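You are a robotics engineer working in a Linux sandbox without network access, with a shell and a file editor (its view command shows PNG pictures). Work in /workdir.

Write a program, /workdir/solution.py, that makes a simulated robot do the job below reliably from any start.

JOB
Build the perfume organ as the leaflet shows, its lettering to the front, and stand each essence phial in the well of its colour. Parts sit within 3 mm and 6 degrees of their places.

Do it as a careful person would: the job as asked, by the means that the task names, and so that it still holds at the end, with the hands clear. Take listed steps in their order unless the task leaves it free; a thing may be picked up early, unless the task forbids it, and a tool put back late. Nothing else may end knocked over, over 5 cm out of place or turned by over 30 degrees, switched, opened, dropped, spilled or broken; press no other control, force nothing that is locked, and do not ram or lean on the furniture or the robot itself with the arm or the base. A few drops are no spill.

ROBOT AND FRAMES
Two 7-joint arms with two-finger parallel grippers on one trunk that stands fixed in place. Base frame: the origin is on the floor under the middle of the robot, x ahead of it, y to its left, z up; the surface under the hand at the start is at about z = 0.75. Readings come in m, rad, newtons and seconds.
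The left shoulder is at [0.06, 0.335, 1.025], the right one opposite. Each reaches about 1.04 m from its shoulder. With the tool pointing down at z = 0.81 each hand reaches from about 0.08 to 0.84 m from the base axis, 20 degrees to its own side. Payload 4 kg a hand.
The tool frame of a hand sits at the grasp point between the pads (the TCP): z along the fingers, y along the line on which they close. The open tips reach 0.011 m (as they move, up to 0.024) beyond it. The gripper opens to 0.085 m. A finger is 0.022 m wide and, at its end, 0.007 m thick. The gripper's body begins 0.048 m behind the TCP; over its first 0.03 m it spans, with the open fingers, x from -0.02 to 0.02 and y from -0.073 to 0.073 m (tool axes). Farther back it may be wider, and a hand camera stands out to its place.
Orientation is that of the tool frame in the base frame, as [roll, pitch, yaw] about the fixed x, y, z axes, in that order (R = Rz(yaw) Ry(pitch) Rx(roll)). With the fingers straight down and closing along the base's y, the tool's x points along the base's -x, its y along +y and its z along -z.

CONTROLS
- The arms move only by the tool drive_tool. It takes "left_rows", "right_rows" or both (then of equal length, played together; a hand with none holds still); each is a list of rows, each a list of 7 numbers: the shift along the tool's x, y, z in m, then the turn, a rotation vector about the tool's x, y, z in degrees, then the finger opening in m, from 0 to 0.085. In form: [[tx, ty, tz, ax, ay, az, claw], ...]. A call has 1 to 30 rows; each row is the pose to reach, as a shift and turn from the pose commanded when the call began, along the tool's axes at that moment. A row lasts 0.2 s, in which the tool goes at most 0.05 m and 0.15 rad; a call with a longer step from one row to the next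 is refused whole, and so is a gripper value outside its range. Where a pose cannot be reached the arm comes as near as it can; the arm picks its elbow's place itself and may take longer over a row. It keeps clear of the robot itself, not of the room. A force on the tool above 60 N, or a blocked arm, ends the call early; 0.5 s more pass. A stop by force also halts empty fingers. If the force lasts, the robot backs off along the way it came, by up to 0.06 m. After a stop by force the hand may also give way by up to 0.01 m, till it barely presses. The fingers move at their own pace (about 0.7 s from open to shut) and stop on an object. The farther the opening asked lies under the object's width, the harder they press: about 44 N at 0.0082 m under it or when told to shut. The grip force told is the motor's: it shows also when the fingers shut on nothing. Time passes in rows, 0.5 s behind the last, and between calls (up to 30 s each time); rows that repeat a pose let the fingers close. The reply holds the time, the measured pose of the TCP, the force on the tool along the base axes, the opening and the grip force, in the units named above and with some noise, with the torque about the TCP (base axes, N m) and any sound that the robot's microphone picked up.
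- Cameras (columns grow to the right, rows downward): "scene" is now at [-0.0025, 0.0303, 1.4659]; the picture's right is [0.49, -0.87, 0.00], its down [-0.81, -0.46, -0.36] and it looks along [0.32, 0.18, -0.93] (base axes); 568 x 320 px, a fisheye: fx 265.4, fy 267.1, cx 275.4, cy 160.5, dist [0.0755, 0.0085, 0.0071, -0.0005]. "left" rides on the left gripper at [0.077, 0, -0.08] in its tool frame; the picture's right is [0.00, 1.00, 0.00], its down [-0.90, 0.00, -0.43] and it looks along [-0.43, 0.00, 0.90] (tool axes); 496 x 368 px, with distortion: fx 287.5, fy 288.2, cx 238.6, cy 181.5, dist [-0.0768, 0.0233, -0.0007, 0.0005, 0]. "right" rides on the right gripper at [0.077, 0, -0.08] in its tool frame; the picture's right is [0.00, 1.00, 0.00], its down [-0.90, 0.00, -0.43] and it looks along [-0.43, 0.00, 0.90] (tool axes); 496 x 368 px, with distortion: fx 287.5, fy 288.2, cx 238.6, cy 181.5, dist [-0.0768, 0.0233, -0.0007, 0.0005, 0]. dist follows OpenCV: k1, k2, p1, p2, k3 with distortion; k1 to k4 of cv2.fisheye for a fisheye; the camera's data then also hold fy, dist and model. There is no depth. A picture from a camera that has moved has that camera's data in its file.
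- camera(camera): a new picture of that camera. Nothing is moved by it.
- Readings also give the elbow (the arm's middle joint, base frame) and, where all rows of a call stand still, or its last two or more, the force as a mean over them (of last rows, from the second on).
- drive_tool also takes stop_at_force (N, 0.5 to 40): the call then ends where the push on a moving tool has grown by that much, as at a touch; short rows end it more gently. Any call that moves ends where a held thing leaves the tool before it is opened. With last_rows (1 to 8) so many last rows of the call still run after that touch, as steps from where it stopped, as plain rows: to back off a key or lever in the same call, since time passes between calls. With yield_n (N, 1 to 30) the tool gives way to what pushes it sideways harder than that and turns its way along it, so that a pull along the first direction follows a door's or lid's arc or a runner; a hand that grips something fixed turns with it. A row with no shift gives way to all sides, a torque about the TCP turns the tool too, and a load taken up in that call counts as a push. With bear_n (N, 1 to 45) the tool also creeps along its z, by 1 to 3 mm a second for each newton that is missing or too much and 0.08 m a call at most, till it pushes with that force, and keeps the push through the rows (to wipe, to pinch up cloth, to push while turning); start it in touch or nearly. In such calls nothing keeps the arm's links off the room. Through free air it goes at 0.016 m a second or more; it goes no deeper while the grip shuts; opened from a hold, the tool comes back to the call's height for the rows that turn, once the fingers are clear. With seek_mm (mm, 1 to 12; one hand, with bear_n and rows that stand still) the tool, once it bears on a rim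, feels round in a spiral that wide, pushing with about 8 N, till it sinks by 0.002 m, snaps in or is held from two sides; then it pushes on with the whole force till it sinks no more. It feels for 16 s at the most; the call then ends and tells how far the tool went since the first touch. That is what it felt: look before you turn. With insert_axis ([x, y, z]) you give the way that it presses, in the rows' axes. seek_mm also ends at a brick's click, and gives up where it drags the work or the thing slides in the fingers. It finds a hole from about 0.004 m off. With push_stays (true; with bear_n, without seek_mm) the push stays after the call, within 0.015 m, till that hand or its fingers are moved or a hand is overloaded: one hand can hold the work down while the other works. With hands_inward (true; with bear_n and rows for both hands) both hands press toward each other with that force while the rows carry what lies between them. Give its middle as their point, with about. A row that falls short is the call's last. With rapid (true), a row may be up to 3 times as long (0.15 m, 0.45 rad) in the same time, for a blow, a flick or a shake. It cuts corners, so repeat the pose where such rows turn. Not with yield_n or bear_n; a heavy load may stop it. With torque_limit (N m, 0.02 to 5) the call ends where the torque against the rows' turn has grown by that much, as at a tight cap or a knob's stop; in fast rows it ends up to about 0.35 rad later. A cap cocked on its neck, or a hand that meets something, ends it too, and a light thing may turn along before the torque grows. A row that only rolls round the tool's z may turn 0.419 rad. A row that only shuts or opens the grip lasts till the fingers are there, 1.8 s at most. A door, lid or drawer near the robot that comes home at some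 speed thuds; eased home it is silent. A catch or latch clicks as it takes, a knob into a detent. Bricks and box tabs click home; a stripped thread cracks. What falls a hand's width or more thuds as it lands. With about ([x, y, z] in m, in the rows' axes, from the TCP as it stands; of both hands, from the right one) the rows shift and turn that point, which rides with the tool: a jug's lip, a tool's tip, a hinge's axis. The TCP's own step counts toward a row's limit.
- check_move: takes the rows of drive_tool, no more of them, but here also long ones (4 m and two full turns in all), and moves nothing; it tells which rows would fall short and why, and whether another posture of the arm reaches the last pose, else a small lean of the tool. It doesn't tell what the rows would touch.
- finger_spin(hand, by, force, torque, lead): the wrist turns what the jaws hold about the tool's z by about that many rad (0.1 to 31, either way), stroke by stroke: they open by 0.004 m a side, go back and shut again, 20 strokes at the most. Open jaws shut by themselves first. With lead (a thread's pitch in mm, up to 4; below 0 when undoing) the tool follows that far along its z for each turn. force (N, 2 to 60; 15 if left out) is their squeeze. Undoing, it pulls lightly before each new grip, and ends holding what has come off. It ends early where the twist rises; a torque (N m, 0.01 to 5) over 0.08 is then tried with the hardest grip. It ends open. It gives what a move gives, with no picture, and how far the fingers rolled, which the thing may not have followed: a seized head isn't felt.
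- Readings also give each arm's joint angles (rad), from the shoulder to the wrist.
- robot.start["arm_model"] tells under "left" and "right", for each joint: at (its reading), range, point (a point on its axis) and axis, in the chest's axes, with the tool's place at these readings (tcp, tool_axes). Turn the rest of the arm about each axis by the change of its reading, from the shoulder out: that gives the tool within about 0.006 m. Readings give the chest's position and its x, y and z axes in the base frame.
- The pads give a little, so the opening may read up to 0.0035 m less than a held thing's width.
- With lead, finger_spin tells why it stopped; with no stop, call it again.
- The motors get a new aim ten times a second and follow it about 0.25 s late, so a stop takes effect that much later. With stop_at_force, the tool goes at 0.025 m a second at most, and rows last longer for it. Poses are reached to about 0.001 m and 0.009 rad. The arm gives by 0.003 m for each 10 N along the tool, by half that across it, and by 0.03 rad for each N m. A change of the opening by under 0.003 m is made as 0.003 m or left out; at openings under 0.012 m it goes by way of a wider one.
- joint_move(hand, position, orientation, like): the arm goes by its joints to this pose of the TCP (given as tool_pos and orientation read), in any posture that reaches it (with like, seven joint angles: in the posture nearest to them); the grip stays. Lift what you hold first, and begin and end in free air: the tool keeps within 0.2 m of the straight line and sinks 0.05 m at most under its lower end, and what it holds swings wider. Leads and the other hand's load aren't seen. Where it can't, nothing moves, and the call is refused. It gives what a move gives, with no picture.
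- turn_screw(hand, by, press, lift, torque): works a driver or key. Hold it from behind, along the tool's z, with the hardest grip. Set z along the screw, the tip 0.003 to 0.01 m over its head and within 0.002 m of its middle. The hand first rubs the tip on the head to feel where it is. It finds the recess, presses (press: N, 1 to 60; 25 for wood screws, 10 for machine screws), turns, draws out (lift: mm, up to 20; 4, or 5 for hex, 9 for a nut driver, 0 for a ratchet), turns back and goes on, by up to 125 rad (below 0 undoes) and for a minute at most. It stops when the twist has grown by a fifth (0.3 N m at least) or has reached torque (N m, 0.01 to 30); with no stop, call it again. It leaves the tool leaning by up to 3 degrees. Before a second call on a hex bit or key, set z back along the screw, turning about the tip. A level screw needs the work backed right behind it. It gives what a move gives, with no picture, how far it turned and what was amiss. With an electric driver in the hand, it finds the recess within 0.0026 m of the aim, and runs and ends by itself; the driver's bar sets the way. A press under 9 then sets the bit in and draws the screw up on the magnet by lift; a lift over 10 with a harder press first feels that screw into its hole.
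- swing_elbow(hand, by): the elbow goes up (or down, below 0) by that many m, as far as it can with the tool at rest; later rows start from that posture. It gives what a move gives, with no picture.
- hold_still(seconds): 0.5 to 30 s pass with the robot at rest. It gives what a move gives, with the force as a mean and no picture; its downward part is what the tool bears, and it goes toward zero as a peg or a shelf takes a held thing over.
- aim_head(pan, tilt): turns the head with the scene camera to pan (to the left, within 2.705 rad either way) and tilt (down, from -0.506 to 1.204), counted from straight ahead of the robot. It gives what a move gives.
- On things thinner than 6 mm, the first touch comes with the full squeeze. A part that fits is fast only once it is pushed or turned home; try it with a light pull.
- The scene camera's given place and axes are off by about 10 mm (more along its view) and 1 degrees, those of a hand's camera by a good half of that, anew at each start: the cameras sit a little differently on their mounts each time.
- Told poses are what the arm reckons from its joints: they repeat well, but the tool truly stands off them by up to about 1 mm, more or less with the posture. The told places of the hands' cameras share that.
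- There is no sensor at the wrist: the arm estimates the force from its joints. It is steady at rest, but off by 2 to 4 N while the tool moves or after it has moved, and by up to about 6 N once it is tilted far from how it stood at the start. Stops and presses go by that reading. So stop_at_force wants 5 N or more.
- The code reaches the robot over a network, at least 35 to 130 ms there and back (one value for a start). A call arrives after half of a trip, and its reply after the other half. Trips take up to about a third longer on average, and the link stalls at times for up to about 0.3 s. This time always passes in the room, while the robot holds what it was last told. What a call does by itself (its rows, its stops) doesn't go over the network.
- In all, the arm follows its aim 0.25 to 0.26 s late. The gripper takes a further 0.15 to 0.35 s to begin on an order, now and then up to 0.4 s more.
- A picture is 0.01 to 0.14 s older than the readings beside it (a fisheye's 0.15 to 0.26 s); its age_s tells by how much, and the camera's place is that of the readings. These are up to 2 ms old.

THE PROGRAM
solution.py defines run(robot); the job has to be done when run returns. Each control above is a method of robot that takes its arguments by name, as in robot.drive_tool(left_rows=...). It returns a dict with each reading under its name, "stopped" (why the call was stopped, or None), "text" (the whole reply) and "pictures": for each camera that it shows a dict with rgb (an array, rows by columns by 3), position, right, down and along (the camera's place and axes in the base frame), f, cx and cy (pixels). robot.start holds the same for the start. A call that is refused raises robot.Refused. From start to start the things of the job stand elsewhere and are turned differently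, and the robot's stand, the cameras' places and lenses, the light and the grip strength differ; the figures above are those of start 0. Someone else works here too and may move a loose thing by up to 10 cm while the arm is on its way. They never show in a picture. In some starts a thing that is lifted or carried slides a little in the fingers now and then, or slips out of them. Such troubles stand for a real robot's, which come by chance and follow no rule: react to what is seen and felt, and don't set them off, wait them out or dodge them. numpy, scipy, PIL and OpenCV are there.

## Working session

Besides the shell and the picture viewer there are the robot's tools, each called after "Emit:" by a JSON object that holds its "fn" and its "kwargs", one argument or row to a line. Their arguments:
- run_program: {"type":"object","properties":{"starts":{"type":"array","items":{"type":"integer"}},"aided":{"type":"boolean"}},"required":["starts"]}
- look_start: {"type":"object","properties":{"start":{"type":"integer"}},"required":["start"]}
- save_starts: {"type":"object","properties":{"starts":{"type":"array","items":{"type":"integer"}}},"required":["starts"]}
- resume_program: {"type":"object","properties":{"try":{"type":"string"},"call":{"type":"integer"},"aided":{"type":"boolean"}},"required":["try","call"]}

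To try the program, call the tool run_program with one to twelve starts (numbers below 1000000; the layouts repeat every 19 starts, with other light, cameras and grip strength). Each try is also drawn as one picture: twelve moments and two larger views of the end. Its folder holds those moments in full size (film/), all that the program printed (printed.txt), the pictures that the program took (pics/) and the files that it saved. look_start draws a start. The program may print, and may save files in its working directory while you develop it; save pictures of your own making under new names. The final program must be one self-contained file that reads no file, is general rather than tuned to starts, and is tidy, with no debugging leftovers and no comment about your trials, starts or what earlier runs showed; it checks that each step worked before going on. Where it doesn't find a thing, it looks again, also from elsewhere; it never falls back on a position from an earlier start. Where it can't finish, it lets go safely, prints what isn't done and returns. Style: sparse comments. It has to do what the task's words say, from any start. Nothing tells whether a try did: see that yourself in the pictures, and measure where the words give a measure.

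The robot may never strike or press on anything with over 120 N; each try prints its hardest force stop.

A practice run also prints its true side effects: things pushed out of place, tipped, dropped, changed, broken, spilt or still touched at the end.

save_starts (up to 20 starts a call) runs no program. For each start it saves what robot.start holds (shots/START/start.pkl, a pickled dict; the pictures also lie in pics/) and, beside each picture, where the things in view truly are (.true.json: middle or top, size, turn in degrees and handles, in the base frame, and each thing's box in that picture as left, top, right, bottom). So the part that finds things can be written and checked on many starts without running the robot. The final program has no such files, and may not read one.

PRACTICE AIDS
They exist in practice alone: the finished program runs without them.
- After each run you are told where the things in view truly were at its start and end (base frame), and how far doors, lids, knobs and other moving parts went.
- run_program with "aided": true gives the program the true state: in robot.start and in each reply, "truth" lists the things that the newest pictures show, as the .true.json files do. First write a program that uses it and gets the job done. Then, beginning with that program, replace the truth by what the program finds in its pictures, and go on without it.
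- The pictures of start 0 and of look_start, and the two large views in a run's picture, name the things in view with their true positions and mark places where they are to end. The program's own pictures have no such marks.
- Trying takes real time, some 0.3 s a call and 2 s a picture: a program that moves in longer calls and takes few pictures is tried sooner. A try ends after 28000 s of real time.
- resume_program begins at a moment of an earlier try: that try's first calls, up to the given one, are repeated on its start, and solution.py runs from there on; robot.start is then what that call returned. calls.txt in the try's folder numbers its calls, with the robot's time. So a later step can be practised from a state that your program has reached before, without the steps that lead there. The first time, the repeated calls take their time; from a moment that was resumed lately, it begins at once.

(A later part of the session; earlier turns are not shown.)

```bash
cd /workdir; cat src/a_geom.py src/b_shapes.py
```

```text
"""Builds the perfume organ of the leaflet and stands each phial in the well of its colour."""
import collections
import functools
import itertools

import cv2
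import numpy as np
from scipy.optimize import linear_sum_assignment
from scipy.spatial.transform import Rotation

MM = 0.001
X, Y, Z = np.eye(3)


# ---------------------------------------------------------------- poses

def pose(p=(0, 0, 0), R=np.eye(3)):
    T = np.eye(4)
    T[:3, :3], T[:3, 3] = R, p
    return T


def turn(axis, degrees):
    return Rotation.from_rotvec(np.multiply(axis, np.radians(degrees))).as_matrix()


def rotvec(R):
    return Rotation.from_matrix(R[:3, :3]).as_rotvec()


def inverse(T):
    return pose(-T[:3, :3].T @ T[:3, 3], T[:3, :3].T)


def apply(T, points):
    return np.asarray(points) @ T[:3, :3].T + T[:3, 3]


def shifted(T, by):
    return pose(T[:3, 3] + by, T[:3, :3])


def nudged(T, delta):
    """T after a small shift and turn along its own axes."""
    return T @ pose(delta[:3], Rotation.from_rotvec(delta[3:]).as_matrix())


def offset(A, B):
    """The nudge that takes pose A to pose B."""
    D = inverse(A) @ B
    return np.r_[D[:3, 3], rotvec(D)]


def moved(T, delta):
    """T after a small shift and turn along the base axes."""
    return pose(T[:3, 3] + delta[:3], Rotation.from_rotvec(delta[3:]).as_matrix() @ T[:3, :3])


def change(A, B):
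    """The move that takes pose A to pose B."""
    return np.r_[B[:3, 3] - A[:3, 3], rotvec(B[:3, :3] @ A[:3, :3].T)]


def adjoint(T):
    """Turns a nudge of pose T into the same nudge told in the frame that T is given in."""
    R = T[:3, :3]
    return np.block([[R, np.cross(T[:3, 3], R.T).T], [0 * R, R]])


def yaw_of(T):
    return np.degrees(np.arctan2(T[1, 0], T[0, 0]))


def lean_of(T):
    return np.degrees(np.arccos(np.clip(T[2, 2], -1, 1)))


def level(T):
    return pose(T[:3, 3], turn(Z, yaw_of(T)))


def wrap(degrees):
    return (degrees + 180) % 360 - 180


def unit(v):
    return v / np.maximum(np.linalg.norm(v, axis=-1, keepdims=True), 1e-12)


def norm(v):
    return np.linalg.norm(v, axis=-1)


# ---------------------------------------------------------------- the kit's parts (given in mm)

FAR = 0.04
HALF_TURN = pose(R=turn(Z, 180))


class Shape:
    """Solids (for occlusion and clearance), sharp edges and round walls (for fitting)."""

    def __init__(self, period, least):
        self.period = period    # after how many degrees round its upright it looks the same
        self.least = least      # the support from which a fit counts
        self.rests = [np.eye(4)]                        # the ways it can lie on a level face
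        self.twins = [np.eye(4)] + [HALF_TURN] * (period == 180)    # the poses that only its colours tell apart
        self.solids, self.drums, self.bands, self.marks, self.arrises = [], [], [], [], []
        self.edges, self.core, self.tint = np.zeros((0, 9)), np.zeros((0, 3)), None
        self.fine = self.edges  # the edges that are made out only from close by
        self.under = self.edges     # those that count only when it is seen from below

    def box(self, x0, x1, y0, y1, z0, z1):
        self.solids.append((np.array([x0, y0, z0]) * MM, np.array([x1, y1, z1]) * MM, False))

    def rod(self, r, z0, z1):
        self.solids.append((np.array([-r, -r, z0]) * MM, np.array([r, r, z1]) * MM, True))

    def drum(self, r, z0, z1):
        """A rod whose outline shows."""
        self.rod(r, z0, z1)
        self.drums.append((r * MM, z0 * MM, z1 * MM))

    def band(self, r, z, above=0):
        """A line round a wall, made out from close by; above is 1 where it is brighter above, -1 where darker."""
        self.bands.append((r * MM, z * MM, above))

    def pin(self, y, z):
        """An upright pin with a flat, bright top."""
        self.box(-2.5, 2.5, y - 2.5, y + 2.5, z, z + PIN)
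        out = ring(1, 16)
        self.fine = np.vstack([self.fine, np.c_[([0, y, z + PIN] + 1.5 * out) * MM, np.cross(Z, out), -out]])

    def arris(self, a, b, r, first, second):
        """The edge from a to b, rounded off with radius r, between faces that look these two ways."""
        axis = np.linspace(a, b, int(norm(np.subtract(b, a)) / 4) + 2)[1:-1] - r * (first + second)
        self.arrises.append((axis * MM, r * MM, first, second))

    def paint(self, points, tint):
        """Points at which every line of sight meets about this colour."""
        self.core, self.tint = np.array(points) * MM, tint

    def mark(self, points, facing=Z, within=180):
        """Points whose colour, seen from about this side, tells which part it is and which way round."""
        self.marks.append((np.array(points) * MM, facing, np.cos(np.radians(within))))

    def join(self, other, at):
        self.solids += [(lo + at, hi + at, is_round) for lo, hi, is_round in other.solids]
        self.edges = np.vstack([self.edges, other.edges + np.r_[at, np.zeros(6)]])
        self.fine = np.vstack([self.fine, other.fine + np.r_[at, np.zeros(6)]])

    def lies(self, R):
        self.rests.append(pose(-Z * (self.skin @ R[2]).min(), R))

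    def add_edge(self, points, tangents, brighter):
        rows = np.hstack(np.broadcast_arrays(points * MM, unit(tangents), np.asarray(brighter, float)))
        self.edges = np.vstack([self.edges, rows])

    def line(self, a, b, brighter=(0, 0, 0), step=4):
        a, b = np.array(a, float), np.array(b, float)
        length = norm(b - a)
        along = np.linspace(2, length - 2, max(4, int(length / step)))
        self.add_edge(a + np.outer(along / length, b - a), b - a, brighter)

    def outline(self, x0, x1, y0, y1, z, inside=0, step=4):
        """A level rectangle; inside is 1 where it is brighter than its surroundings, -1 where darker."""
        self.line((x0, y0, z), (x1, y0, z), inside * Y, step)
        self.line((x0, y1, z), (x1, y1, z), -inside * Y, step)
        self.line((x0, y0, z), (x0, y1, z), inside * X, step)
        self.line((x1, y0, z), (x1, y1, z), -inside * X, step)

    def circle(self, x, y, z, r, inside=0, count=32):
        out = ring(1, count)
        self.add_edge([x, y, z] + r * out, np.cross(Z, out), -inside * out)

    def skin(self):
        """Points over the surfaces of the solids."""
        parts = []
        for lo, hi, is_round in self.solids:
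            axes = [np.linspace(a, b, min(int((b - a) / 0.005) + 2, 40)) for a, b in zip(lo, hi)]
            if is_round:
                parts += [ring(hi[0], 16, z) for z in axes[2]] + [ring(hi[0] / 2, 6, hi[2])]
            else:
                for k in range(3):
                    face = [axis[[0, -1]] if i == k else axis for i, axis in enumerate(axes)]
                    parts.append(np.stack(np.meshgrid(*face), -1).reshape(-1, 3))
        return np.vstack(parts)

    def inner(self):
        """Points well inside the solids."""
        grids = [np.meshgrid(*[np.linspace(a, b, 2 * int((b - a) / 0.012) + 3)[1:-1] for a, b in zip(lo, hi)])
                 for lo, hi, _ in self.solids]
        return np.vstack([np.stack(grid, -1).reshape(-1, 3) for grid in grids])

    def ball(self):
        middle = (self.corners.min(0) + self.corners.max(0)) / 2
        return middle, norm(self.corners - middle).max()

    def corners(self):
        return np.array([c for lo, hi, _ in self.solids for c in itertools.product(*zip(lo, hi))])

    def distance(self, points):
        """How near the points come to the solids (below zero: inside), up to a finger's length."""
        lo, hi = self.corners.min(0) - FAR, self.corners.max(0) + FAR
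        points = points[((points > lo) & (points < hi)).all(1)]
        least = FAR
        for lo, hi, is_round in self.solids if len(points) else ():
            out = np.maximum(lo - points, points - hi)
            if is_round:
                out = np.c_[norm(points[:, :2]) - hi[0], out[:, 2]]
            least = min(least, (norm(np.maximum(out, 0)) + np.minimum(out.max(1), 0)).min())
        return least

    def contour(self, eye):
        """Edge samples, with the outlines of the round walls as seen from eye."""
        rows = [self.edges, self.fine[norm(self.fine[:, :3] - eye) < 0.2], self.under[self.under[:, 2] > eye[2] - 0.02]]
        out = ring(1, 36) @ turn(Z, np.degrees(np.arctan2(eye[1], eye[0])) + 5).T
        grazing = np.interp(norm(eye), (0.17, 0.22), (0.12, 0.25))
        for r, z, above in self.bands if norm(eye) < 0.24 else ():
            front = out[(unit(eye - r * out - z * Z) * out).sum(1) > grazing]
            rows.append(np.c_[r * front + z * Z, np.cross(Z, front), 0 * front + above * Z])
        for axis, r, first, second in self.arrises:
            tangents = 0 * axis + np.cross(first, second)
            normals = unit(np.cross(tangents, eye - axis))
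            normals *= np.sign(normals @ (first + second))[:, None]
            points = axis + r * normals
            plain = ~hidden(Thing(self, np.eye(4)), points, 2 * points - eye, -0.3 * MM)      # against the background
            rows.append(np.c_[points, tangents, 0 * axis][plain & (np.minimum(normals @ first, normals @ second) > -0.03)])
        for r, z0, z1 in self.drums:
            near = out @ eye > r
            rims = r * out + np.outer(np.where(near, z0, z1), Z)
            rows.append(np.c_[rims, np.cross(Z, out), 0 * out])
            if norm(eye[:2]) > 1.5 * r:
                spread = np.arccos(r / norm(eye[:2]))
                for a in np.arctan2(eye[1], eye[0]) + np.array([-spread, spread]):
                    rows.append([[r * np.cos(a), r * np.sin(a), z, 0, 0, 1, 0, 0, 0]
                                 for z in np.linspace(z0 + 1.5 * MM, z1 - 1.5 * MM, 6)])
        return np.vstack(rows)


def bottom(shape, T):
    return (shape.skin @ T[2, :3]).min() + T[2, 3]


def ring(r, count, z=0.0):
    a = np.arange(count) * 2 * np.pi / count
    return np.c_[r * np.cos(a), r * np.sin(a), np.full(count, z)]


# Colours as (log red/green, log blue/green, log brightness); a tint also has its tolerances.
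BASE_RGB = np.array([118, 88, 72])
DARK_WOOD = (0.27, -0.19, 4.2), (0.1, 0.12, 0.35)
PLATE, CREST_BACK, PAPER = (-0.04, -0.15, 4.2), (0.22, -0.12, 4.35), (0.04, -0.06, 5.37)
AMBER = (0.33, -0.72, 4.55), (0.13, 0.25, 0.4)
COLOURS = {'yellow': (0.17, -1.1, 4.98), 'green': (-0.53, -0.6, 4.69), 'white': (0.03, -0.02, 5.45),
           'orange': (0.65, -0.62, 4.92), 'red': (0.97, -0.07, 4.61), 'purple': (0.42, 0.67, 4.72),
           'pink': (0.5, 0.2, 5.24), 'blue': (-0.26, 0.61, 4.74), 'brown': (0.33, -0.23, 4.48),
           'black': (0.03, 0.01, 4.36), 'teal': (-0.86, 0.01, 4.73), 'grey': (0.0, 0.03, 5.04),
           'green tier': (-0.25, -0.19, 4.81), 'pink tier': (0.2, 0.03, 5.35), 'cream tier': (0.04, -0.1, 5.45)}
ROWS = {'green tier': ('brown', 'black', 'teal', 'grey'), 'pink tier': ('red', 'purple', 'pink', 'blue'),
        'cream tier': ('yellow', 'green', 'white', 'orange')}       # from the lowest step up, left to right

SPAN = 112                      # half the distance between the cheeks
BOARD, CHANNEL_TOP, CHANNEL_Y, RING_Y, RING_TOP = 14, 23, 21, -87, 21.8
STEPS = [(-81, -33, 20), (-33, 15, 52), (15, 63, 84), (63, 81, 160)]     # front, back, height
PIN = 12
WELLS, WELL_FLOOR, TIER_TOP = (-75, -25, 25, 75), 4.3, 16.6
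CREST_BAR, CREST_TOP = 9.8, 46
PHIAL_TOP, POT_TOP, STRIPS_TOP = 58, 29.5, 65
TOPPLED = (90, 22, 45, 68, 115)         # the leans at which a round part that has fallen is looked for
PROPPED = [turn(X, roll) for roll in (180, 30, 60, 120, 150)] + [       # the same for a long part
    turn(Y, pitch) @ turn(X, roll) for roll in (0, 180, 90, -90) for pitch in (12, 24, 36, 48)]


def base_shape():
    s = Shape(360, 0.7)
    s.box(-134, 134, -109, 109, 0, BOARD)
    for x in (-SPAN, SPAN):
        for side in (-1, 1):
            s.box(x + side * 7.5 - 2, x + side * 7.5 + 2, CHANNEL_Y - 85.5, CHANNEL_Y + 85.5, BOARD, CHANNEL_TOP)
        s.outline(x - 9.5, x + 9.5, CHANNEL_Y - 85.5, CHANNEL_Y + 85.5, CHANNEL_TOP, 1, 6)
        s.outline(x - 5.5, x + 5.5, CHANNEL_Y - 81.5, CHANNEL_Y + 81.5, CHANNEL_TOP, -1, 6)
    s.box(-15.5, 15.5, RING_Y - 15.5, RING_Y + 15.5, BOARD, RING_TOP)
    s.circle(0, RING_Y, RING_TOP, 15.8, 1)
    s.circle(0, RING_Y, RING_TOP, 12.65, -1)
    return s


def cheek_shape(sides=(-5, 5)):
    s = Shape(360, 0.52)
    below = 9
    for front, back, top in STEPS:
        s.box(-5, 5, front, back, 0, top)
        s.pin((front + back) / 2, top)
        for x in sides:
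            s.line((x, front, top), (x, back, top), step=3)
            s.line((x, front, below), (x, front, top))
        s.line((-5, front, top), (5, front, top), step=4 if sides else 1)
        s.line((-5, front, below), (5, front, below))
        below = top
    s.line((-5, 81, below), (5, 81, below))
    for x in sides:
        s.line((x, 81, 9), (x, 81, below), step=8)
    s.paint([(0, y, z) for z in (15, 45, 75, 114, 150) for front, back, top in STEPS if z < top
             for y in range(front + 6, back, 10)], DARK_WOOD)
    s.mark(s.core / MM)
    for side in (-90, 90):
        s.lies(turn(Y, side))
    return s


def tier_shape():
    s = Shape(180, 0.65)
    s.box(-122, 122, -22, 22, 0, TIER_TOP)
    s.outline(-122, 122, -22, 22, 0, 0, 6)
    for x in (-SPAN, SPAN):
        s.circle(x, 0, 0, 3.2, -1, 12)
        for y in (-22, 22):
            s.line((np.sign(x) * 122, y, 0), (np.sign(x) * 122, y, TIER_TOP))
    s.edges, s.under = s.under, s.edges
    s.outline(-122, 122, -22, 22, TIER_TOP, 0, 6)
    s.mark([(x, y, TIER_TOP - 1) for x in (-98, -50, 0, 50, 98) for y in (-12, 0, 12)])
    for x in WELLS:
        s.circle(x, 0, TIER_TOP, 13)
        s.mark(ring(3, 8, 9) + x * X, Z, 32)
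    for x in WELLS:
        s.mark([(x + dx, -22, 8.5) for dx in (-7, -3, 0, 3, 7)], unit(-2 * Y - Z), 50)
    for x in (-SPAN, SPAN):
        s.circle(x, 0, TIER_TOP, 3.2, -1, 12)
    for R in (turn(X, 90), *PROPPED):
        s.lies(R)
    return s


def crest_shape():
    s = Shape(180, 0.55)
    s.box(-122, 122, -9, 9, 0, CREST_BAR)
    s.box(-89, 89, -5, 5, CREST_BAR, CREST_TOP - 1)
    for side in (-1, 1):
        s.circle(SPAN * side, 0, 0, 3.65, 0, 24)
        s.line((122 * side, -9, 0), (122 * side, 9, 0))
    s.edges, s.under = s.under, s.edges
    s.outline(-122, 122, -9, 9, CREST_BAR)
    for side in (-1, 1):
        s.circle(SPAN * side, 0, CREST_BAR, 3.65, 0, 24)
        s.line((-122, 9 * side, 0), (122, 9 * side, 0), step=8)
        s.arris((-87, 6 * side, CREST_TOP), (87, 6 * side, CREST_TOP), 3.5, side * Y, Z)
        s.arris((90 * side, -6, CREST_TOP), (90 * side, 6, CREST_TOP), 3.5, side * X, Z)
        for end in (-1, 1):
            s.line((122 * end, 9 * side, 0), (122 * end, 9 * side, CREST_BAR))
            s.arris((90 * end, 6 * side, CREST_BAR), (90 * end, 6 * side, CREST_TOP), 3.5, side * Y, end * X)
        s.mark([(x, 6 * side, z) for x in range(-72, 73, 12) for z in (21, 26, 31)], side * Y, 76)
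    s.paint([(x, 0, 9) for x in (-104, -96, 96, 104)] + [(x, 0, 45) for x in range(-80, 81, 16)], DARK_WOOD)
    for R in (turn(X, 94.6), *PROPPED):
        s.lies(R)
    return s


def phial_shape():
    s = Shape(0, 0.52)
    s.drum(10, 42, PHIAL_TOP - 1)
    s.drum(12.5, 0.8, 36)
    for z, above in ((7.4, 0), (20.2, 1), (30.1, -1), (33.9, 0)):
        s.band(12.5, z, above)
    s.mark(ring(2.5, 8, PHIAL_TOP - 4))
    for lean in TOPPLED:
        s.lies(turn(X, lean))
    return s


def pot_shape():
    s = Shape(0, 0.6)
    s.drum(12, 0, POT_TOP)
    s.circle(0, 0, POT_TOP, 12)
    s.rod(9.5, POT_TOP, STRIPS_TOP)
    s.paint(np.vstack([ring(8, 8, 9), ring(8, 8, 18)]), AMBER)
    s.mark(s.core / MM)
    s.mark([(x, 0, z) for x in (-3, 0, 3) for z in (42, 48, 54, 60)], Y, 50)
    s.twins.append(pose(POT_TOP * MM * Z, turn(Y, 180)))
    for lean in TOPPLED:
        s.lies(turn(X, lean))
    return s


def leaflet_shape():
    s = Shape(360, 0.55)
    s.box(-225, 225, 0, 305, -6, 0)
    s.outline(-210, 210, 0, 300, 0, 0, 12)
    for y in (95, 184, 270):
        s.line((-200, y, 0), (200, y, 0), step=12)
    s.outline(109, 193, 13, 81, 0, -1, 3)
    s.paint([(x, y, 0) for x in range(115, 190, 8) for y in (18, 24, 77)], DARK_WOOD)
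    s.mark(s.core / MM)
    s.rests = [pose(R=turn(X, 60))]
    return s


def tip_reach(width):
    """How far the finger tips stand beyond the TCP at this opening."""
    return 0.024 - 0.057 + np.sqrt(0.057 ** 2 - (width / 2 - 0.0055) ** 2)


def hand_shape(width, with_camera=True):
    return opened_hand(int(np.clip(round(width / MM), 0, 85)), with_camera)


@functools.lru_cache(maxsize=None)
def opened_hand(width, with_camera):
    s = Shape(360, 0)
    a, tip = width / 2, tip_reach(width * MM) / MM
    knuckle = 64 + 0.26 * a
    for side in (-1, 1):
        for x, y0, y1, z0, z1 in [(11, a, a + 7, tip - 8, tip), (11, a, a + 13, tip - 40, tip - 7),
                                  (15, a, a + 34, tip - 55, tip - 40),
                                  (19, 0.5 * a, (a + 40 + knuckle) / 2, tip - 70, tip - 55),
                                  (19, 0.3 * a, knuckle, -96, tip - 70)]:
            s.box(-x, x, *sorted((side * y0, side * y1)), z0, z1)
        s.line((9, side * a, tip), (-9, side * a, tip), -side * Y, 1)
        s.line((-11, side * a, tip - 3), (-11, side * a, tip - 24), -side * Y, 1)
    s.box(-20, 20, -42, 42, -100, -48)
    s.box(-40, 40, -40, 40, -260, -98)
    s.box(-50, 50, -50, 50, -350, -260)
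    s.box(-56, -30, -18, 18, -122, -80)
    if with_camera:
        s.box(38, 100, -18, 18, -125, -78)
        s.box(38, 82, -48, 48, -168, -135)
    return s


class Thing:
    def __init__(self, shape, T=None, name=''):
        self.shape, self.T, self.name = shape, T, name

    @property
    def middle(self):
        return apply(self.T, self.shape.ball[0])

    def distance(self, points):
        return self.shape.distance(apply(inverse(self.T), points))

    def clashes(self, others):
        inner = apply(self.T, self.shape.inner)
        return any(other.distance(inner) < 0 for other in others)
```

```bash
cd /workdir; cat src/c_vision.py src/d_search.py
```

```text
# ---------------------------------------------------------------- pictures and model fitting

MOUNT = pose([0.077, 0, -0.08], turn(Y, -25.48) @ turn(Z, 90))      # a hand camera in its tool's frame


def camera_pose(picture):
    u, _, vt = np.linalg.svd(np.column_stack([picture['right'], picture['down'], picture['along']]))
    return pose(picture['position'], u @ vt)


def hue(rgb):
    r, g, b = np.moveaxis(np.log(np.asarray(rgb) + 8), -1, 0)
    return np.stack([r - g, b - g, (r + g + b) / 3], -1)


def likeness(rgb, tint):
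    return np.exp(-0.5 * (((hue(rgb) - tint[0]) / tint[1]) ** 2).sum(-1))


class Eye:
    """What is known about one hand camera: its told mount, the errors of that and of its told place, its colour gains."""

    def __init__(self):
        self.mount, self.fix, self.bias = MOUNT, np.eye(4), np.zeros(3)
        self.gain = np.ones(3)


class View:
    def __init__(self, picture, eye, width):
        self.eye, self.told = eye, shifted(camera_pose(picture), eye.bias)
        self.rgb = cv2.GaussianBlur(picture['rgb'].astype(np.float32), (0, 0), 0.6)
        self.focal = np.array([picture['f'], picture['fy']])
        self.centre = np.array([picture['cx'], picture['cy']])
        self.dist = picture['dist']
        self.fingers = hand_shape(width, with_camera=False)
        self.tints = {}

    @property
    def T(self):
        return self.told @ self.eye.fix

    @property
    def tool(self):
        return self.told @ inverse(self.eye.mount)

    @property
    def hand(self):
        return Thing(self.fingers, self.tool)

    def project(self, points):
        q = apply(inverse(self.T), points)
        depth = np.maximum(q[..., 2], 1e-6)
        x, y = np.clip(q[..., 0] / depth, -2, 2), np.clip(q[..., 1] / depth, -2, 2)
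        k1, k2, p1, p2, k3 = self.dist
        r = x * x + y * y
        bent = np.stack([x * k + 2 * p1 * x * y + p2 * (r + 2 * x * x),
                         y * k + p1 * (r + 2 * y * y) + 2 * p2 * x * y], -1)
        return bent * self.focal + self.centre

    def inside(self, uv, margin=3):
        height, width = self.rgb.shape[:2]
        return ((uv >= margin) & (uv <= [width - 1 - margin, height - 1 - margin])).all(-1)

    def sample(self, uv, image=None):
        uv = np.float32(uv)
        grid = uv.reshape(len(uv), -1, 2)
        out = cv2.remap(self.rgb if image is None else image, grid, None, cv2.INTER_LINEAR,
                        borderMode=cv2.BORDER_REPLICATE)
        return out.reshape(*uv.shape[:-1], -1)

    def free(self):
        """1 where the picture is not taken up by the hand."""
        height, width = self.rgb.shape[:2]
        rays = (np.mgrid[2:width:4, 2:height:4].T.reshape(-1, 2) - self.centre) / self.focal
        rays *= 1 - self.dist[0] * (rays ** 2).sum(1, keepdims=True)
        covered = hidden(self.hand, apply(self.T, 0.3 * np.c_[rays, np.ones(len(rays))]), self.T[:3, 3], 3 * MM)
        return cv2.resize(np.float32(~covered).reshape(height // 4, -1), (width, height))

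    def likeness(self, tint):
        if tint not in self.tints:
            self.tints[tint] = np.float32(likeness(self.rgb * self.eye.gain, tint))
        return self.tints[tint]

    def colour(self, points, others=()):
        """The median colour at those of the points that it sees, or None."""
        points = points[self.sees(points, others)]
        return np.median(self.sample(self.project(points)), 0) * self.eye.gain if len(points) > 2 else None

    def sees(self, points, others=(), own=None):
        ok = self.inside(self.project(points))
        if not ok.any():
            return ok
        eye, inside = self.T[:3, 3], points[ok]
        middle = inside.mean(0)
        way, girth = unit(eye - middle), norm(inside - middle).max()
        covered = hidden(own, inside, eye, -0.3 * MM) if own else np.zeros(len(inside), bool)
        for thing in others if own and own.shape is self.fingers else [self.hand, *others]:
            if norm(np.cross(thing.middle - eye, way)) < girth + thing.shape.ball[1]:
                covered |= hidden(thing, inside, eye, 1.5 * MM)
        ok[ok] = ~covered
        return ok


def hidden(thing, points, eye, grow):
    """Which lines of sight from the points to the eye pass through the thing."""
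    back = inverse(thing.T)
    start = apply(back, points)
    way = apply(back, eye) - start
    way[abs(way) < 1e-9] = 1e-9
    hit = np.zeros(len(start), bool)
    for lo, hi, is_round in thing.shape.solids:
        a, b = (lo - grow - start) / way, (hi + grow - start) / way
        enter = np.maximum(np.minimum(a, b).max(1), 0)
        leave = np.minimum(np.maximum(a, b).min(1), 1)
        through = enter < leave
        if is_round:
            t = np.clip(-(start * way)[:, :2].sum(1) / (way ** 2)[:, :2].sum(1), enter, leave)
            through &= norm((start + t[:, None] * way)[:, :2]) < hi[0] + grow
        hit |= through
    return hit


class Matches:
    """The picture's edge nearest to each visible edge sample of a thing, within reach pixels."""

    def __init__(self, view, thing, others, reach):
        self.view = view
        rows = thing.shape.contour(apply(inverse(thing.T), view.T[:3, 3]))
        world = apply(thing.T, rows[:, :3])
        R = thing.T[:3, :3]
        uv = view.project(world)
        tangent = view.project(world + MM * rows[:, 3:6] @ R.T) - uv
        keep = view.sees(world, others, thing) & (norm(tangent) > 0.25 * view.focal[0] * MM / norm(world - view.T[:3, 3]))
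        rows, world, uv, tangent = rows[keep], world[keep], uv[keep], unit(tangent[keep])
        self.index = np.flatnonzero(keep)
        self.points, self.normal = rows[:, :3], tangent[:, ::-1] * [1, -1]
        self.found, self.weight = uv, np.zeros(len(uv))
        if not len(uv):
            return
        steps = np.arange(-reach - 1, reach + 1.01, 0.5)
        across = uv[:, None] + steps[:, None] * self.normal[:, None]
        profile = sum(view.sample(across + k * tangent[:, None]) for k in (-1, 0, 1)) / 3
        slope = profile[:, 2:] - profile[:, :-2]
        strength = norm(slope) / np.sqrt(profile.mean((1, 2))[:, None] / 120 + 0.15)
        sign = np.sign(((view.project(world + MM * rows[:, 6:] @ R.T) - uv) * self.normal).sum(1))
        sign[norm(rows[:, 6:]) == 0] = 0
        left, mid, right = strength[:, :-2], strength[:, 1:-1], strength[:, 2:]
        peak = (mid >= left) & (mid > right) & (sign[:, None] * slope[:, 1:-1, 1] >= 0)
        best = np.argmax(peak * np.sqrt(mid) * np.exp(-0.5 * (steps[2:-2] / reach) ** 2), 1)
        at = np.arange(len(uv)), best
        shift = 0.25 * (right[at] - left[at]) / np.maximum(2 * mid[at] - left[at] - right[at], 1e-6)
        self.found = uv + (steps[2:-2][best] + shift * peak[at])[:, None] * self.normal
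        self.weight = peak[at] * np.clip((mid[at] - 3) / 9, 0, 1)

    def linearise(self, T):
        """Pixel errors at pose T, the samples' places, and how the errors grow as those move."""
        world = apply(T, self.points)
        uv = self.view.project(world)
        slope = np.stack([((self.view.project(world + 1e-5 * e) - uv) * self.normal).sum(1) for e in (X, Y, Z)], 1)
        return ((uv - self.found) * self.normal).sum(1), world, slope / 1e-5


# support: the share of the visible edge samples that the pictures confirm; weakest: that for its worst axis
Fit = collections.namedtuple('Fit', 'T support weakest count information')
WIDE = (8, 5, 3, 2, 2)
PLAIN = 0.68                    # the support that leaves no doubt


def jacobian(T, world, slope):
    local = slope @ T[:3, :3]
    return np.hstack([local, np.cross(apply(inverse(T), world), local)])


def fit(shape, start, views, others, spread, frame=None, reaches=(5, 3, 2, 2)):
    """Moves a shape onto its edges; spread says how freely, along and about the axes of frame or the base's."""
    thing = Thing(shape, start)
    A = adjoint(inverse(pose(start[:3, 3]) if frame is None else frame) @ start)
    stiffness = A.T @ np.diag(1 / np.square(spread)) @ A
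    views = [view for view in views if view.inside(view.project(apply(start, shape.inner))).any()]
    for reach in reaches:
        matches = [m for m in (Matches(view, thing, others, reach) for view in views) if len(m.points)]
        for scale in (0.5 * reach, 0.3 * reach, 0.2 * reach):
            H, g = stiffness.copy(), stiffness @ offset(start, thing.T)
            for m in matches:
                error, world, slope = m.linearise(thing.T)
                J, w = jacobian(thing.T, world, slope), m.weight / (1 + (error / scale) ** 2)
                H += J.T @ (J * w[:, None])
                g += J.T @ (w * error)
            thing.T = nudged(thing.T, -np.linalg.solve(H, g))
    good, count, firm, whole = 0, 0, np.zeros(2), np.full(2, 1e-9)
    for m in matches:
        error, _, slope = m.linearise(thing.T)
        confirmed, bearing = m.weight * (abs(error) < 0.9), (unit(slope) @ thing.T[:3, :2]) ** 4
        good, count = good + confirmed.sum(), count + len(error)
        firm, whole = firm + confirmed @ bearing, whole + bearing.sum(0)
    return Fit(thing.T, good / max(count, 1), (firm / whole).min(), count, H)


def merit(found):
    return (found.support - 0.4) * found.count


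def polish(shape, found, views, others, spread):
    """Shakes a middling fit out of a false hold."""
    kicks = np.eye(6)[[0, 0, 1, 1, 2, 5]] * np.c_[[0.0035, 0.007, 0.0035, 0.007, 0.004, 0.035]]
    bar = pose(5 * MM * Z)
    rolls = [bar @ pose(R=turn(X, angle)) @ inverse(bar) for angle in range(-60, 61, 10) if shape.period == 180]
    for _ in range(3 if 0.36 < found.support < PLAIN else 0):
        guesses = [moved(found.T, kick) for kick in (*kicks, *-kicks)] + [found.T @ roll for roll in rolls]
        best = max((fit(shape, guess, views, others, spread) for guess in guesses), key=merit)
        if best.support < found.support + 0.02:
            break
        found = best
    return found


def refit(shape, T, views, others, firm, loose, guesses, frame=None):
    """The fit close to T, unless one of the other guesses leads to a plainly better one."""
    kept = fit(shape, T, views, others, firm, frame, WIDE)
    if kept.support > 0.75 and kept.weakest > 0.45:
        return kept
    other = max((fit(shape, guess, views, others, loose, frame, WIDE) for guess in guesses), key=merit)
    dbg('   refit', *['| %.2f %.2f %d %s' % (f.support, f.weakest, f.count, offset(T, f.T) * 1000) for f in (kept, other)])  # DBG
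    gain = max(other.support - kept.support, (other.weakest - kept.weakest) / 2.5)
    plain = gain > np.interp(other.count, (200, 800), (0.2, 0.1)) and other.support > max(0.65, kept.support)
    return other if plain and other.support * other.count > kept.support * kept.count + 2 else kept


# ---------------------------------------------------------------- searching the table

CELL = 0.0025
LOOSE = (0.01, 0.01, 0.006, 0.05, 0.05, 0.05)
TABLE = (0.12, 0.92, -0.54, 0.70)       # the region searched: x from, x to, y from, y to


def around(T, reach):
    x, y = T[:2, 3]
    return x - reach, x + reach, y - reach, y + reach


def level_plane(views, z, xs, ys):
    """For each view: where the cells of the level plane z lie in it, and how freely it sees them."""
    grid = np.stack(np.broadcast_arrays(xs[:, None], ys, z), -1)
    coarse = cv2.resize(grid, (len(ys) // 2, len(xs) // 2), interpolation=cv2.INTER_AREA)
    for view in views:
        uv = cv2.resize(np.float32(view.project(coarse)), (len(ys), len(xs)))
        inside = view.inside(uv, 4)
        if inside.any():
            yield view, uv, inside * view.sample(uv, view.free)[..., 0]


def edge_map(views, z, xs, ys):
    """Edge strength and direction (as a doubled angle) on the level plane z, over all views."""
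    total, seen = np.zeros((len(xs), len(ys), 2), np.float32), np.full((len(xs), len(ys)), 0.1, np.float32)
    for view, uv, free in level_plane(views, z, xs, ys):
        flat = cv2.GaussianBlur(view.sample(cv2.resize(uv, None, fx=2, fy=2)), (0, 0), 0.7)
        gx, gy = (cv2.Sobel(flat, -1, a, 1 - a, scale=1 / 8) for a in (0, 1))
        xx, yy, xy, light = (cv2.transform(a, np.ones((1, 3))) for a in (gx * gx, gy * gy, gx * gy, flat))
        edges = cv2.merge([a / (xx + yy + 20 + 0.25 * light) for a in (xx - yy, 2 * xy)])
        total += cv2.resize(edges, (len(ys), len(xs)), interpolation=cv2.INTER_AREA) * free[..., None]
        seen += free
    return cv2.split(total / np.maximum(seen, min(len(views), 3))[..., None])


def tint_map(views, z, xs, ys, tint):
    total, seen = np.zeros((len(xs), len(ys)), np.float32), np.full((len(xs), len(ys)), 0.1, np.float32)
    for view, uv, free in level_plane(views, z, xs, ys):
        total += view.sample(uv, view.likeness(tint))[..., 0] * free
        seen += free
    return total / seen


class Scanner:
    """Finds the likely poses of a shape in a region, by its edges and its colour in these pictures."""

    def __init__(self, shape, views, region):
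        self.shape, self.corner = shape, np.array(region[::2])
        self.pad = int(max(norm(apply(rest, shape.corners)[:, :2]).max() for rest in shape.rests) / CELL) + 2
        self.size = [2 * int((b - a) / CELL / 2) for a, b in (region[:2], region[2:])]
        xs, ys = (start + CELL * np.arange(-self.pad, n + self.pad) for start, n in zip(self.corner, self.size))
        self.edges = functools.lru_cache(None)(lambda level: edge_map(views, level * CELL, xs, ys))
        self.tints = functools.lru_cache(None)(lambda level: tint_map(views, level * CELL, xs, ys, shape.tint))

    def gather(self, points, maps, weights):
        total = np.zeros(self.size, np.float32)
        for (i, j, _), part, weight in zip(np.round(points / CELL).astype(int) + self.pad, maps, weights):
            cv2.scaleAdd(part[i:i + self.size[0], j:j + self.size[1]], weight / len(points), total, total)
        return total

    def scan(self, rest, yaws):
        """Scores and poses, best first, for the shape resting like pose rest on a level face."""
        shape, above = self.shape, rest[:3, 3] + [1e-3, 0, 10]
        rows = shape.contour(apply(inverse(rest), above))
        points, tangents = apply(rest, rows[:, :3]), rows[:, 3:6] @ rest[:3, :3].T
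        keep = np.flatnonzero((abs(tangents[:, 2]) < 0.8) & ~hidden(Thing(shape, rest), points, above, -0.3 * MM))
        keep = keep[np.linspace(0, len(keep) - 1, min(len(keep), 90)).astype(int)]
        points, tangents, core = points[keep], tangents[keep], apply(rest, shape.core)
        along, askew = zip(*map(self.edges, np.round(points[:, 2] / CELL)))
        tints = list(map(self.tints, np.round(core[:, 2] / CELL)))
        best, best_yaw = np.zeros(self.size, np.float32), np.zeros(self.size)
        for yaw in yaws:
            R = turn(Z, yaw).T
            doubled = 2 * (np.arctan2(tangents[:, 1], tangents[:, 0]) + np.radians(yaw + 90))
            score = self.gather(points @ R, along, np.cos(doubled)) + self.gather(points @ R, askew, np.sin(doubled))
            if len(core):
                score *= np.clip(self.gather(core @ R, tints, np.ones(len(core))) / 0.45, 0.2, 1) ** 2
            best_yaw[score > best] = yaw
            best = np.maximum(best, score)
        peaks = np.argwhere((best == cv2.dilate(best, np.ones((5, 5)))) & (best > 0.03))
        return [(best[at], pose([*(self.corner + CELL * np.array(at)), 0], turn(Z, best_yaw[at])) @ rest)
                for at in sorted(map(tuple, peaks), key=lambda at: -best[at])[:100]]


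def colours(thing, views, others):
    """The hue at each of the thing's marks, or NaN where no picture shows it."""
    found = []
    for points, facing, least in thing.shape.marks:
        points, facing = apply(thing.T, points), thing.T[:3, :3] @ facing
        seen = [view.colour(points, others) for view in views if unit(view.T[:3, 3] - points.mean(0)) @ facing >= least]
        seen = [colour for colour in seen if colour is not None]
        found.append(np.median(hue(seen), 0) if seen else [np.nan] * 3)
    return np.reshape(found, (-1, 3))


def base_near(view, near, height):
    """The base's fit to one picture alone, as a list of one or none; the camera may be well off along its view."""
    scanner, yaws = Scanner(BASE, [view], around(near, 0.04)), yaw_of(near) + np.arange(-4, 5, 2)
    hits = [T for up in (0, -0.01, 0.01, -0.02, 0.02) for _, T in scanner.scan(pose((height + up) * Z), yaws)[:2]]
    fits = sorted((fit(BASE, T, [view], [], LOOSE) for T in hits), key=merit)
    return [found for found in fits[-1:] if found.support > 0.85 and found.count > 120]


def find_base(views, height):
    """The base's pose by the picture that shows it best, or None; only its ring tells which way round it is."""
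    hits = [(score, view, T) for view in views
            for score, T in Scanner(BASE, [view], TABLE).scan(pose(height * Z), range(0, 360, 2))[:2]]
    ways = np.eye(4), shifted(HALF_TURN, 2 * CHANNEL_Y * MM * Y)
    fits = [found for _, view, T in sorted(hits, key=lambda hit: -hit[0])[:5] for way in ways
            for found in base_near(view, T @ way, height) if found.count > 180]
    return max(fits, key=merit).T if fits else None


def calibrate(eye, base, views):
    """Solves for the camera's mount and the base's pose by the base and the finger tips; returns how many views agree."""
    wobble = np.diag(np.square([0.2 * MM] * 3 + [0.0007] * 3))
    for stray in (0.035, 0.015, 0.006, 0.006):
        H = np.diag(1 / np.square([0.008] * 3 + [0.02] * 3 + [0.1, 0.1, 0.1, 0.002, 0.002, 1]))
        g = H @ np.r_[offset(np.eye(4), eye.fix), offset(level(base.T), base.T)]
        agreeing = 0
        for view, seen in views.items():
            found = fit(base.shape, view.T @ seen, [view], [], LOOSE, reaches=(3, 2))
            views[view] = inverse(view.T) @ found.T
            if found.support < 0.75 or found.count < 80 or norm(offset(base.T, found.T)[:2]) > stray:
                continue
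            agreeing += 1
            # How the base seems to move as the mount does, in the base's axes.
            A = adjoint(inverse(views[view]))
            W = np.linalg.inv(np.linalg.inv(found.information) + A @ wobble @ A.T)
            J = np.hstack([A, -np.eye(6)])
            H += J.T @ W @ J
            g += J.T @ W @ offset(base.T, found.T)
            tips = fit(view.fingers, view.tool, [view], [], [0.005] * 3 + [1e-5] * 3, reaches=(8, 4, 2))
            if tips.support > 0.8:
                J = np.hstack([adjoint(inverse(view.tool) @ view.T)[:3], np.zeros((3, 6))]) / (0.5 * MM)
                H += J.T @ J
                g += J.T @ offset(view.tool, tips.T)[:3] / (0.5 * MM)
        step = -np.linalg.solve(H, g)
        eye.fix, base.T = nudged(eye.fix, step[:6]), nudged(base.T, step[6:])
    return agreeing
```

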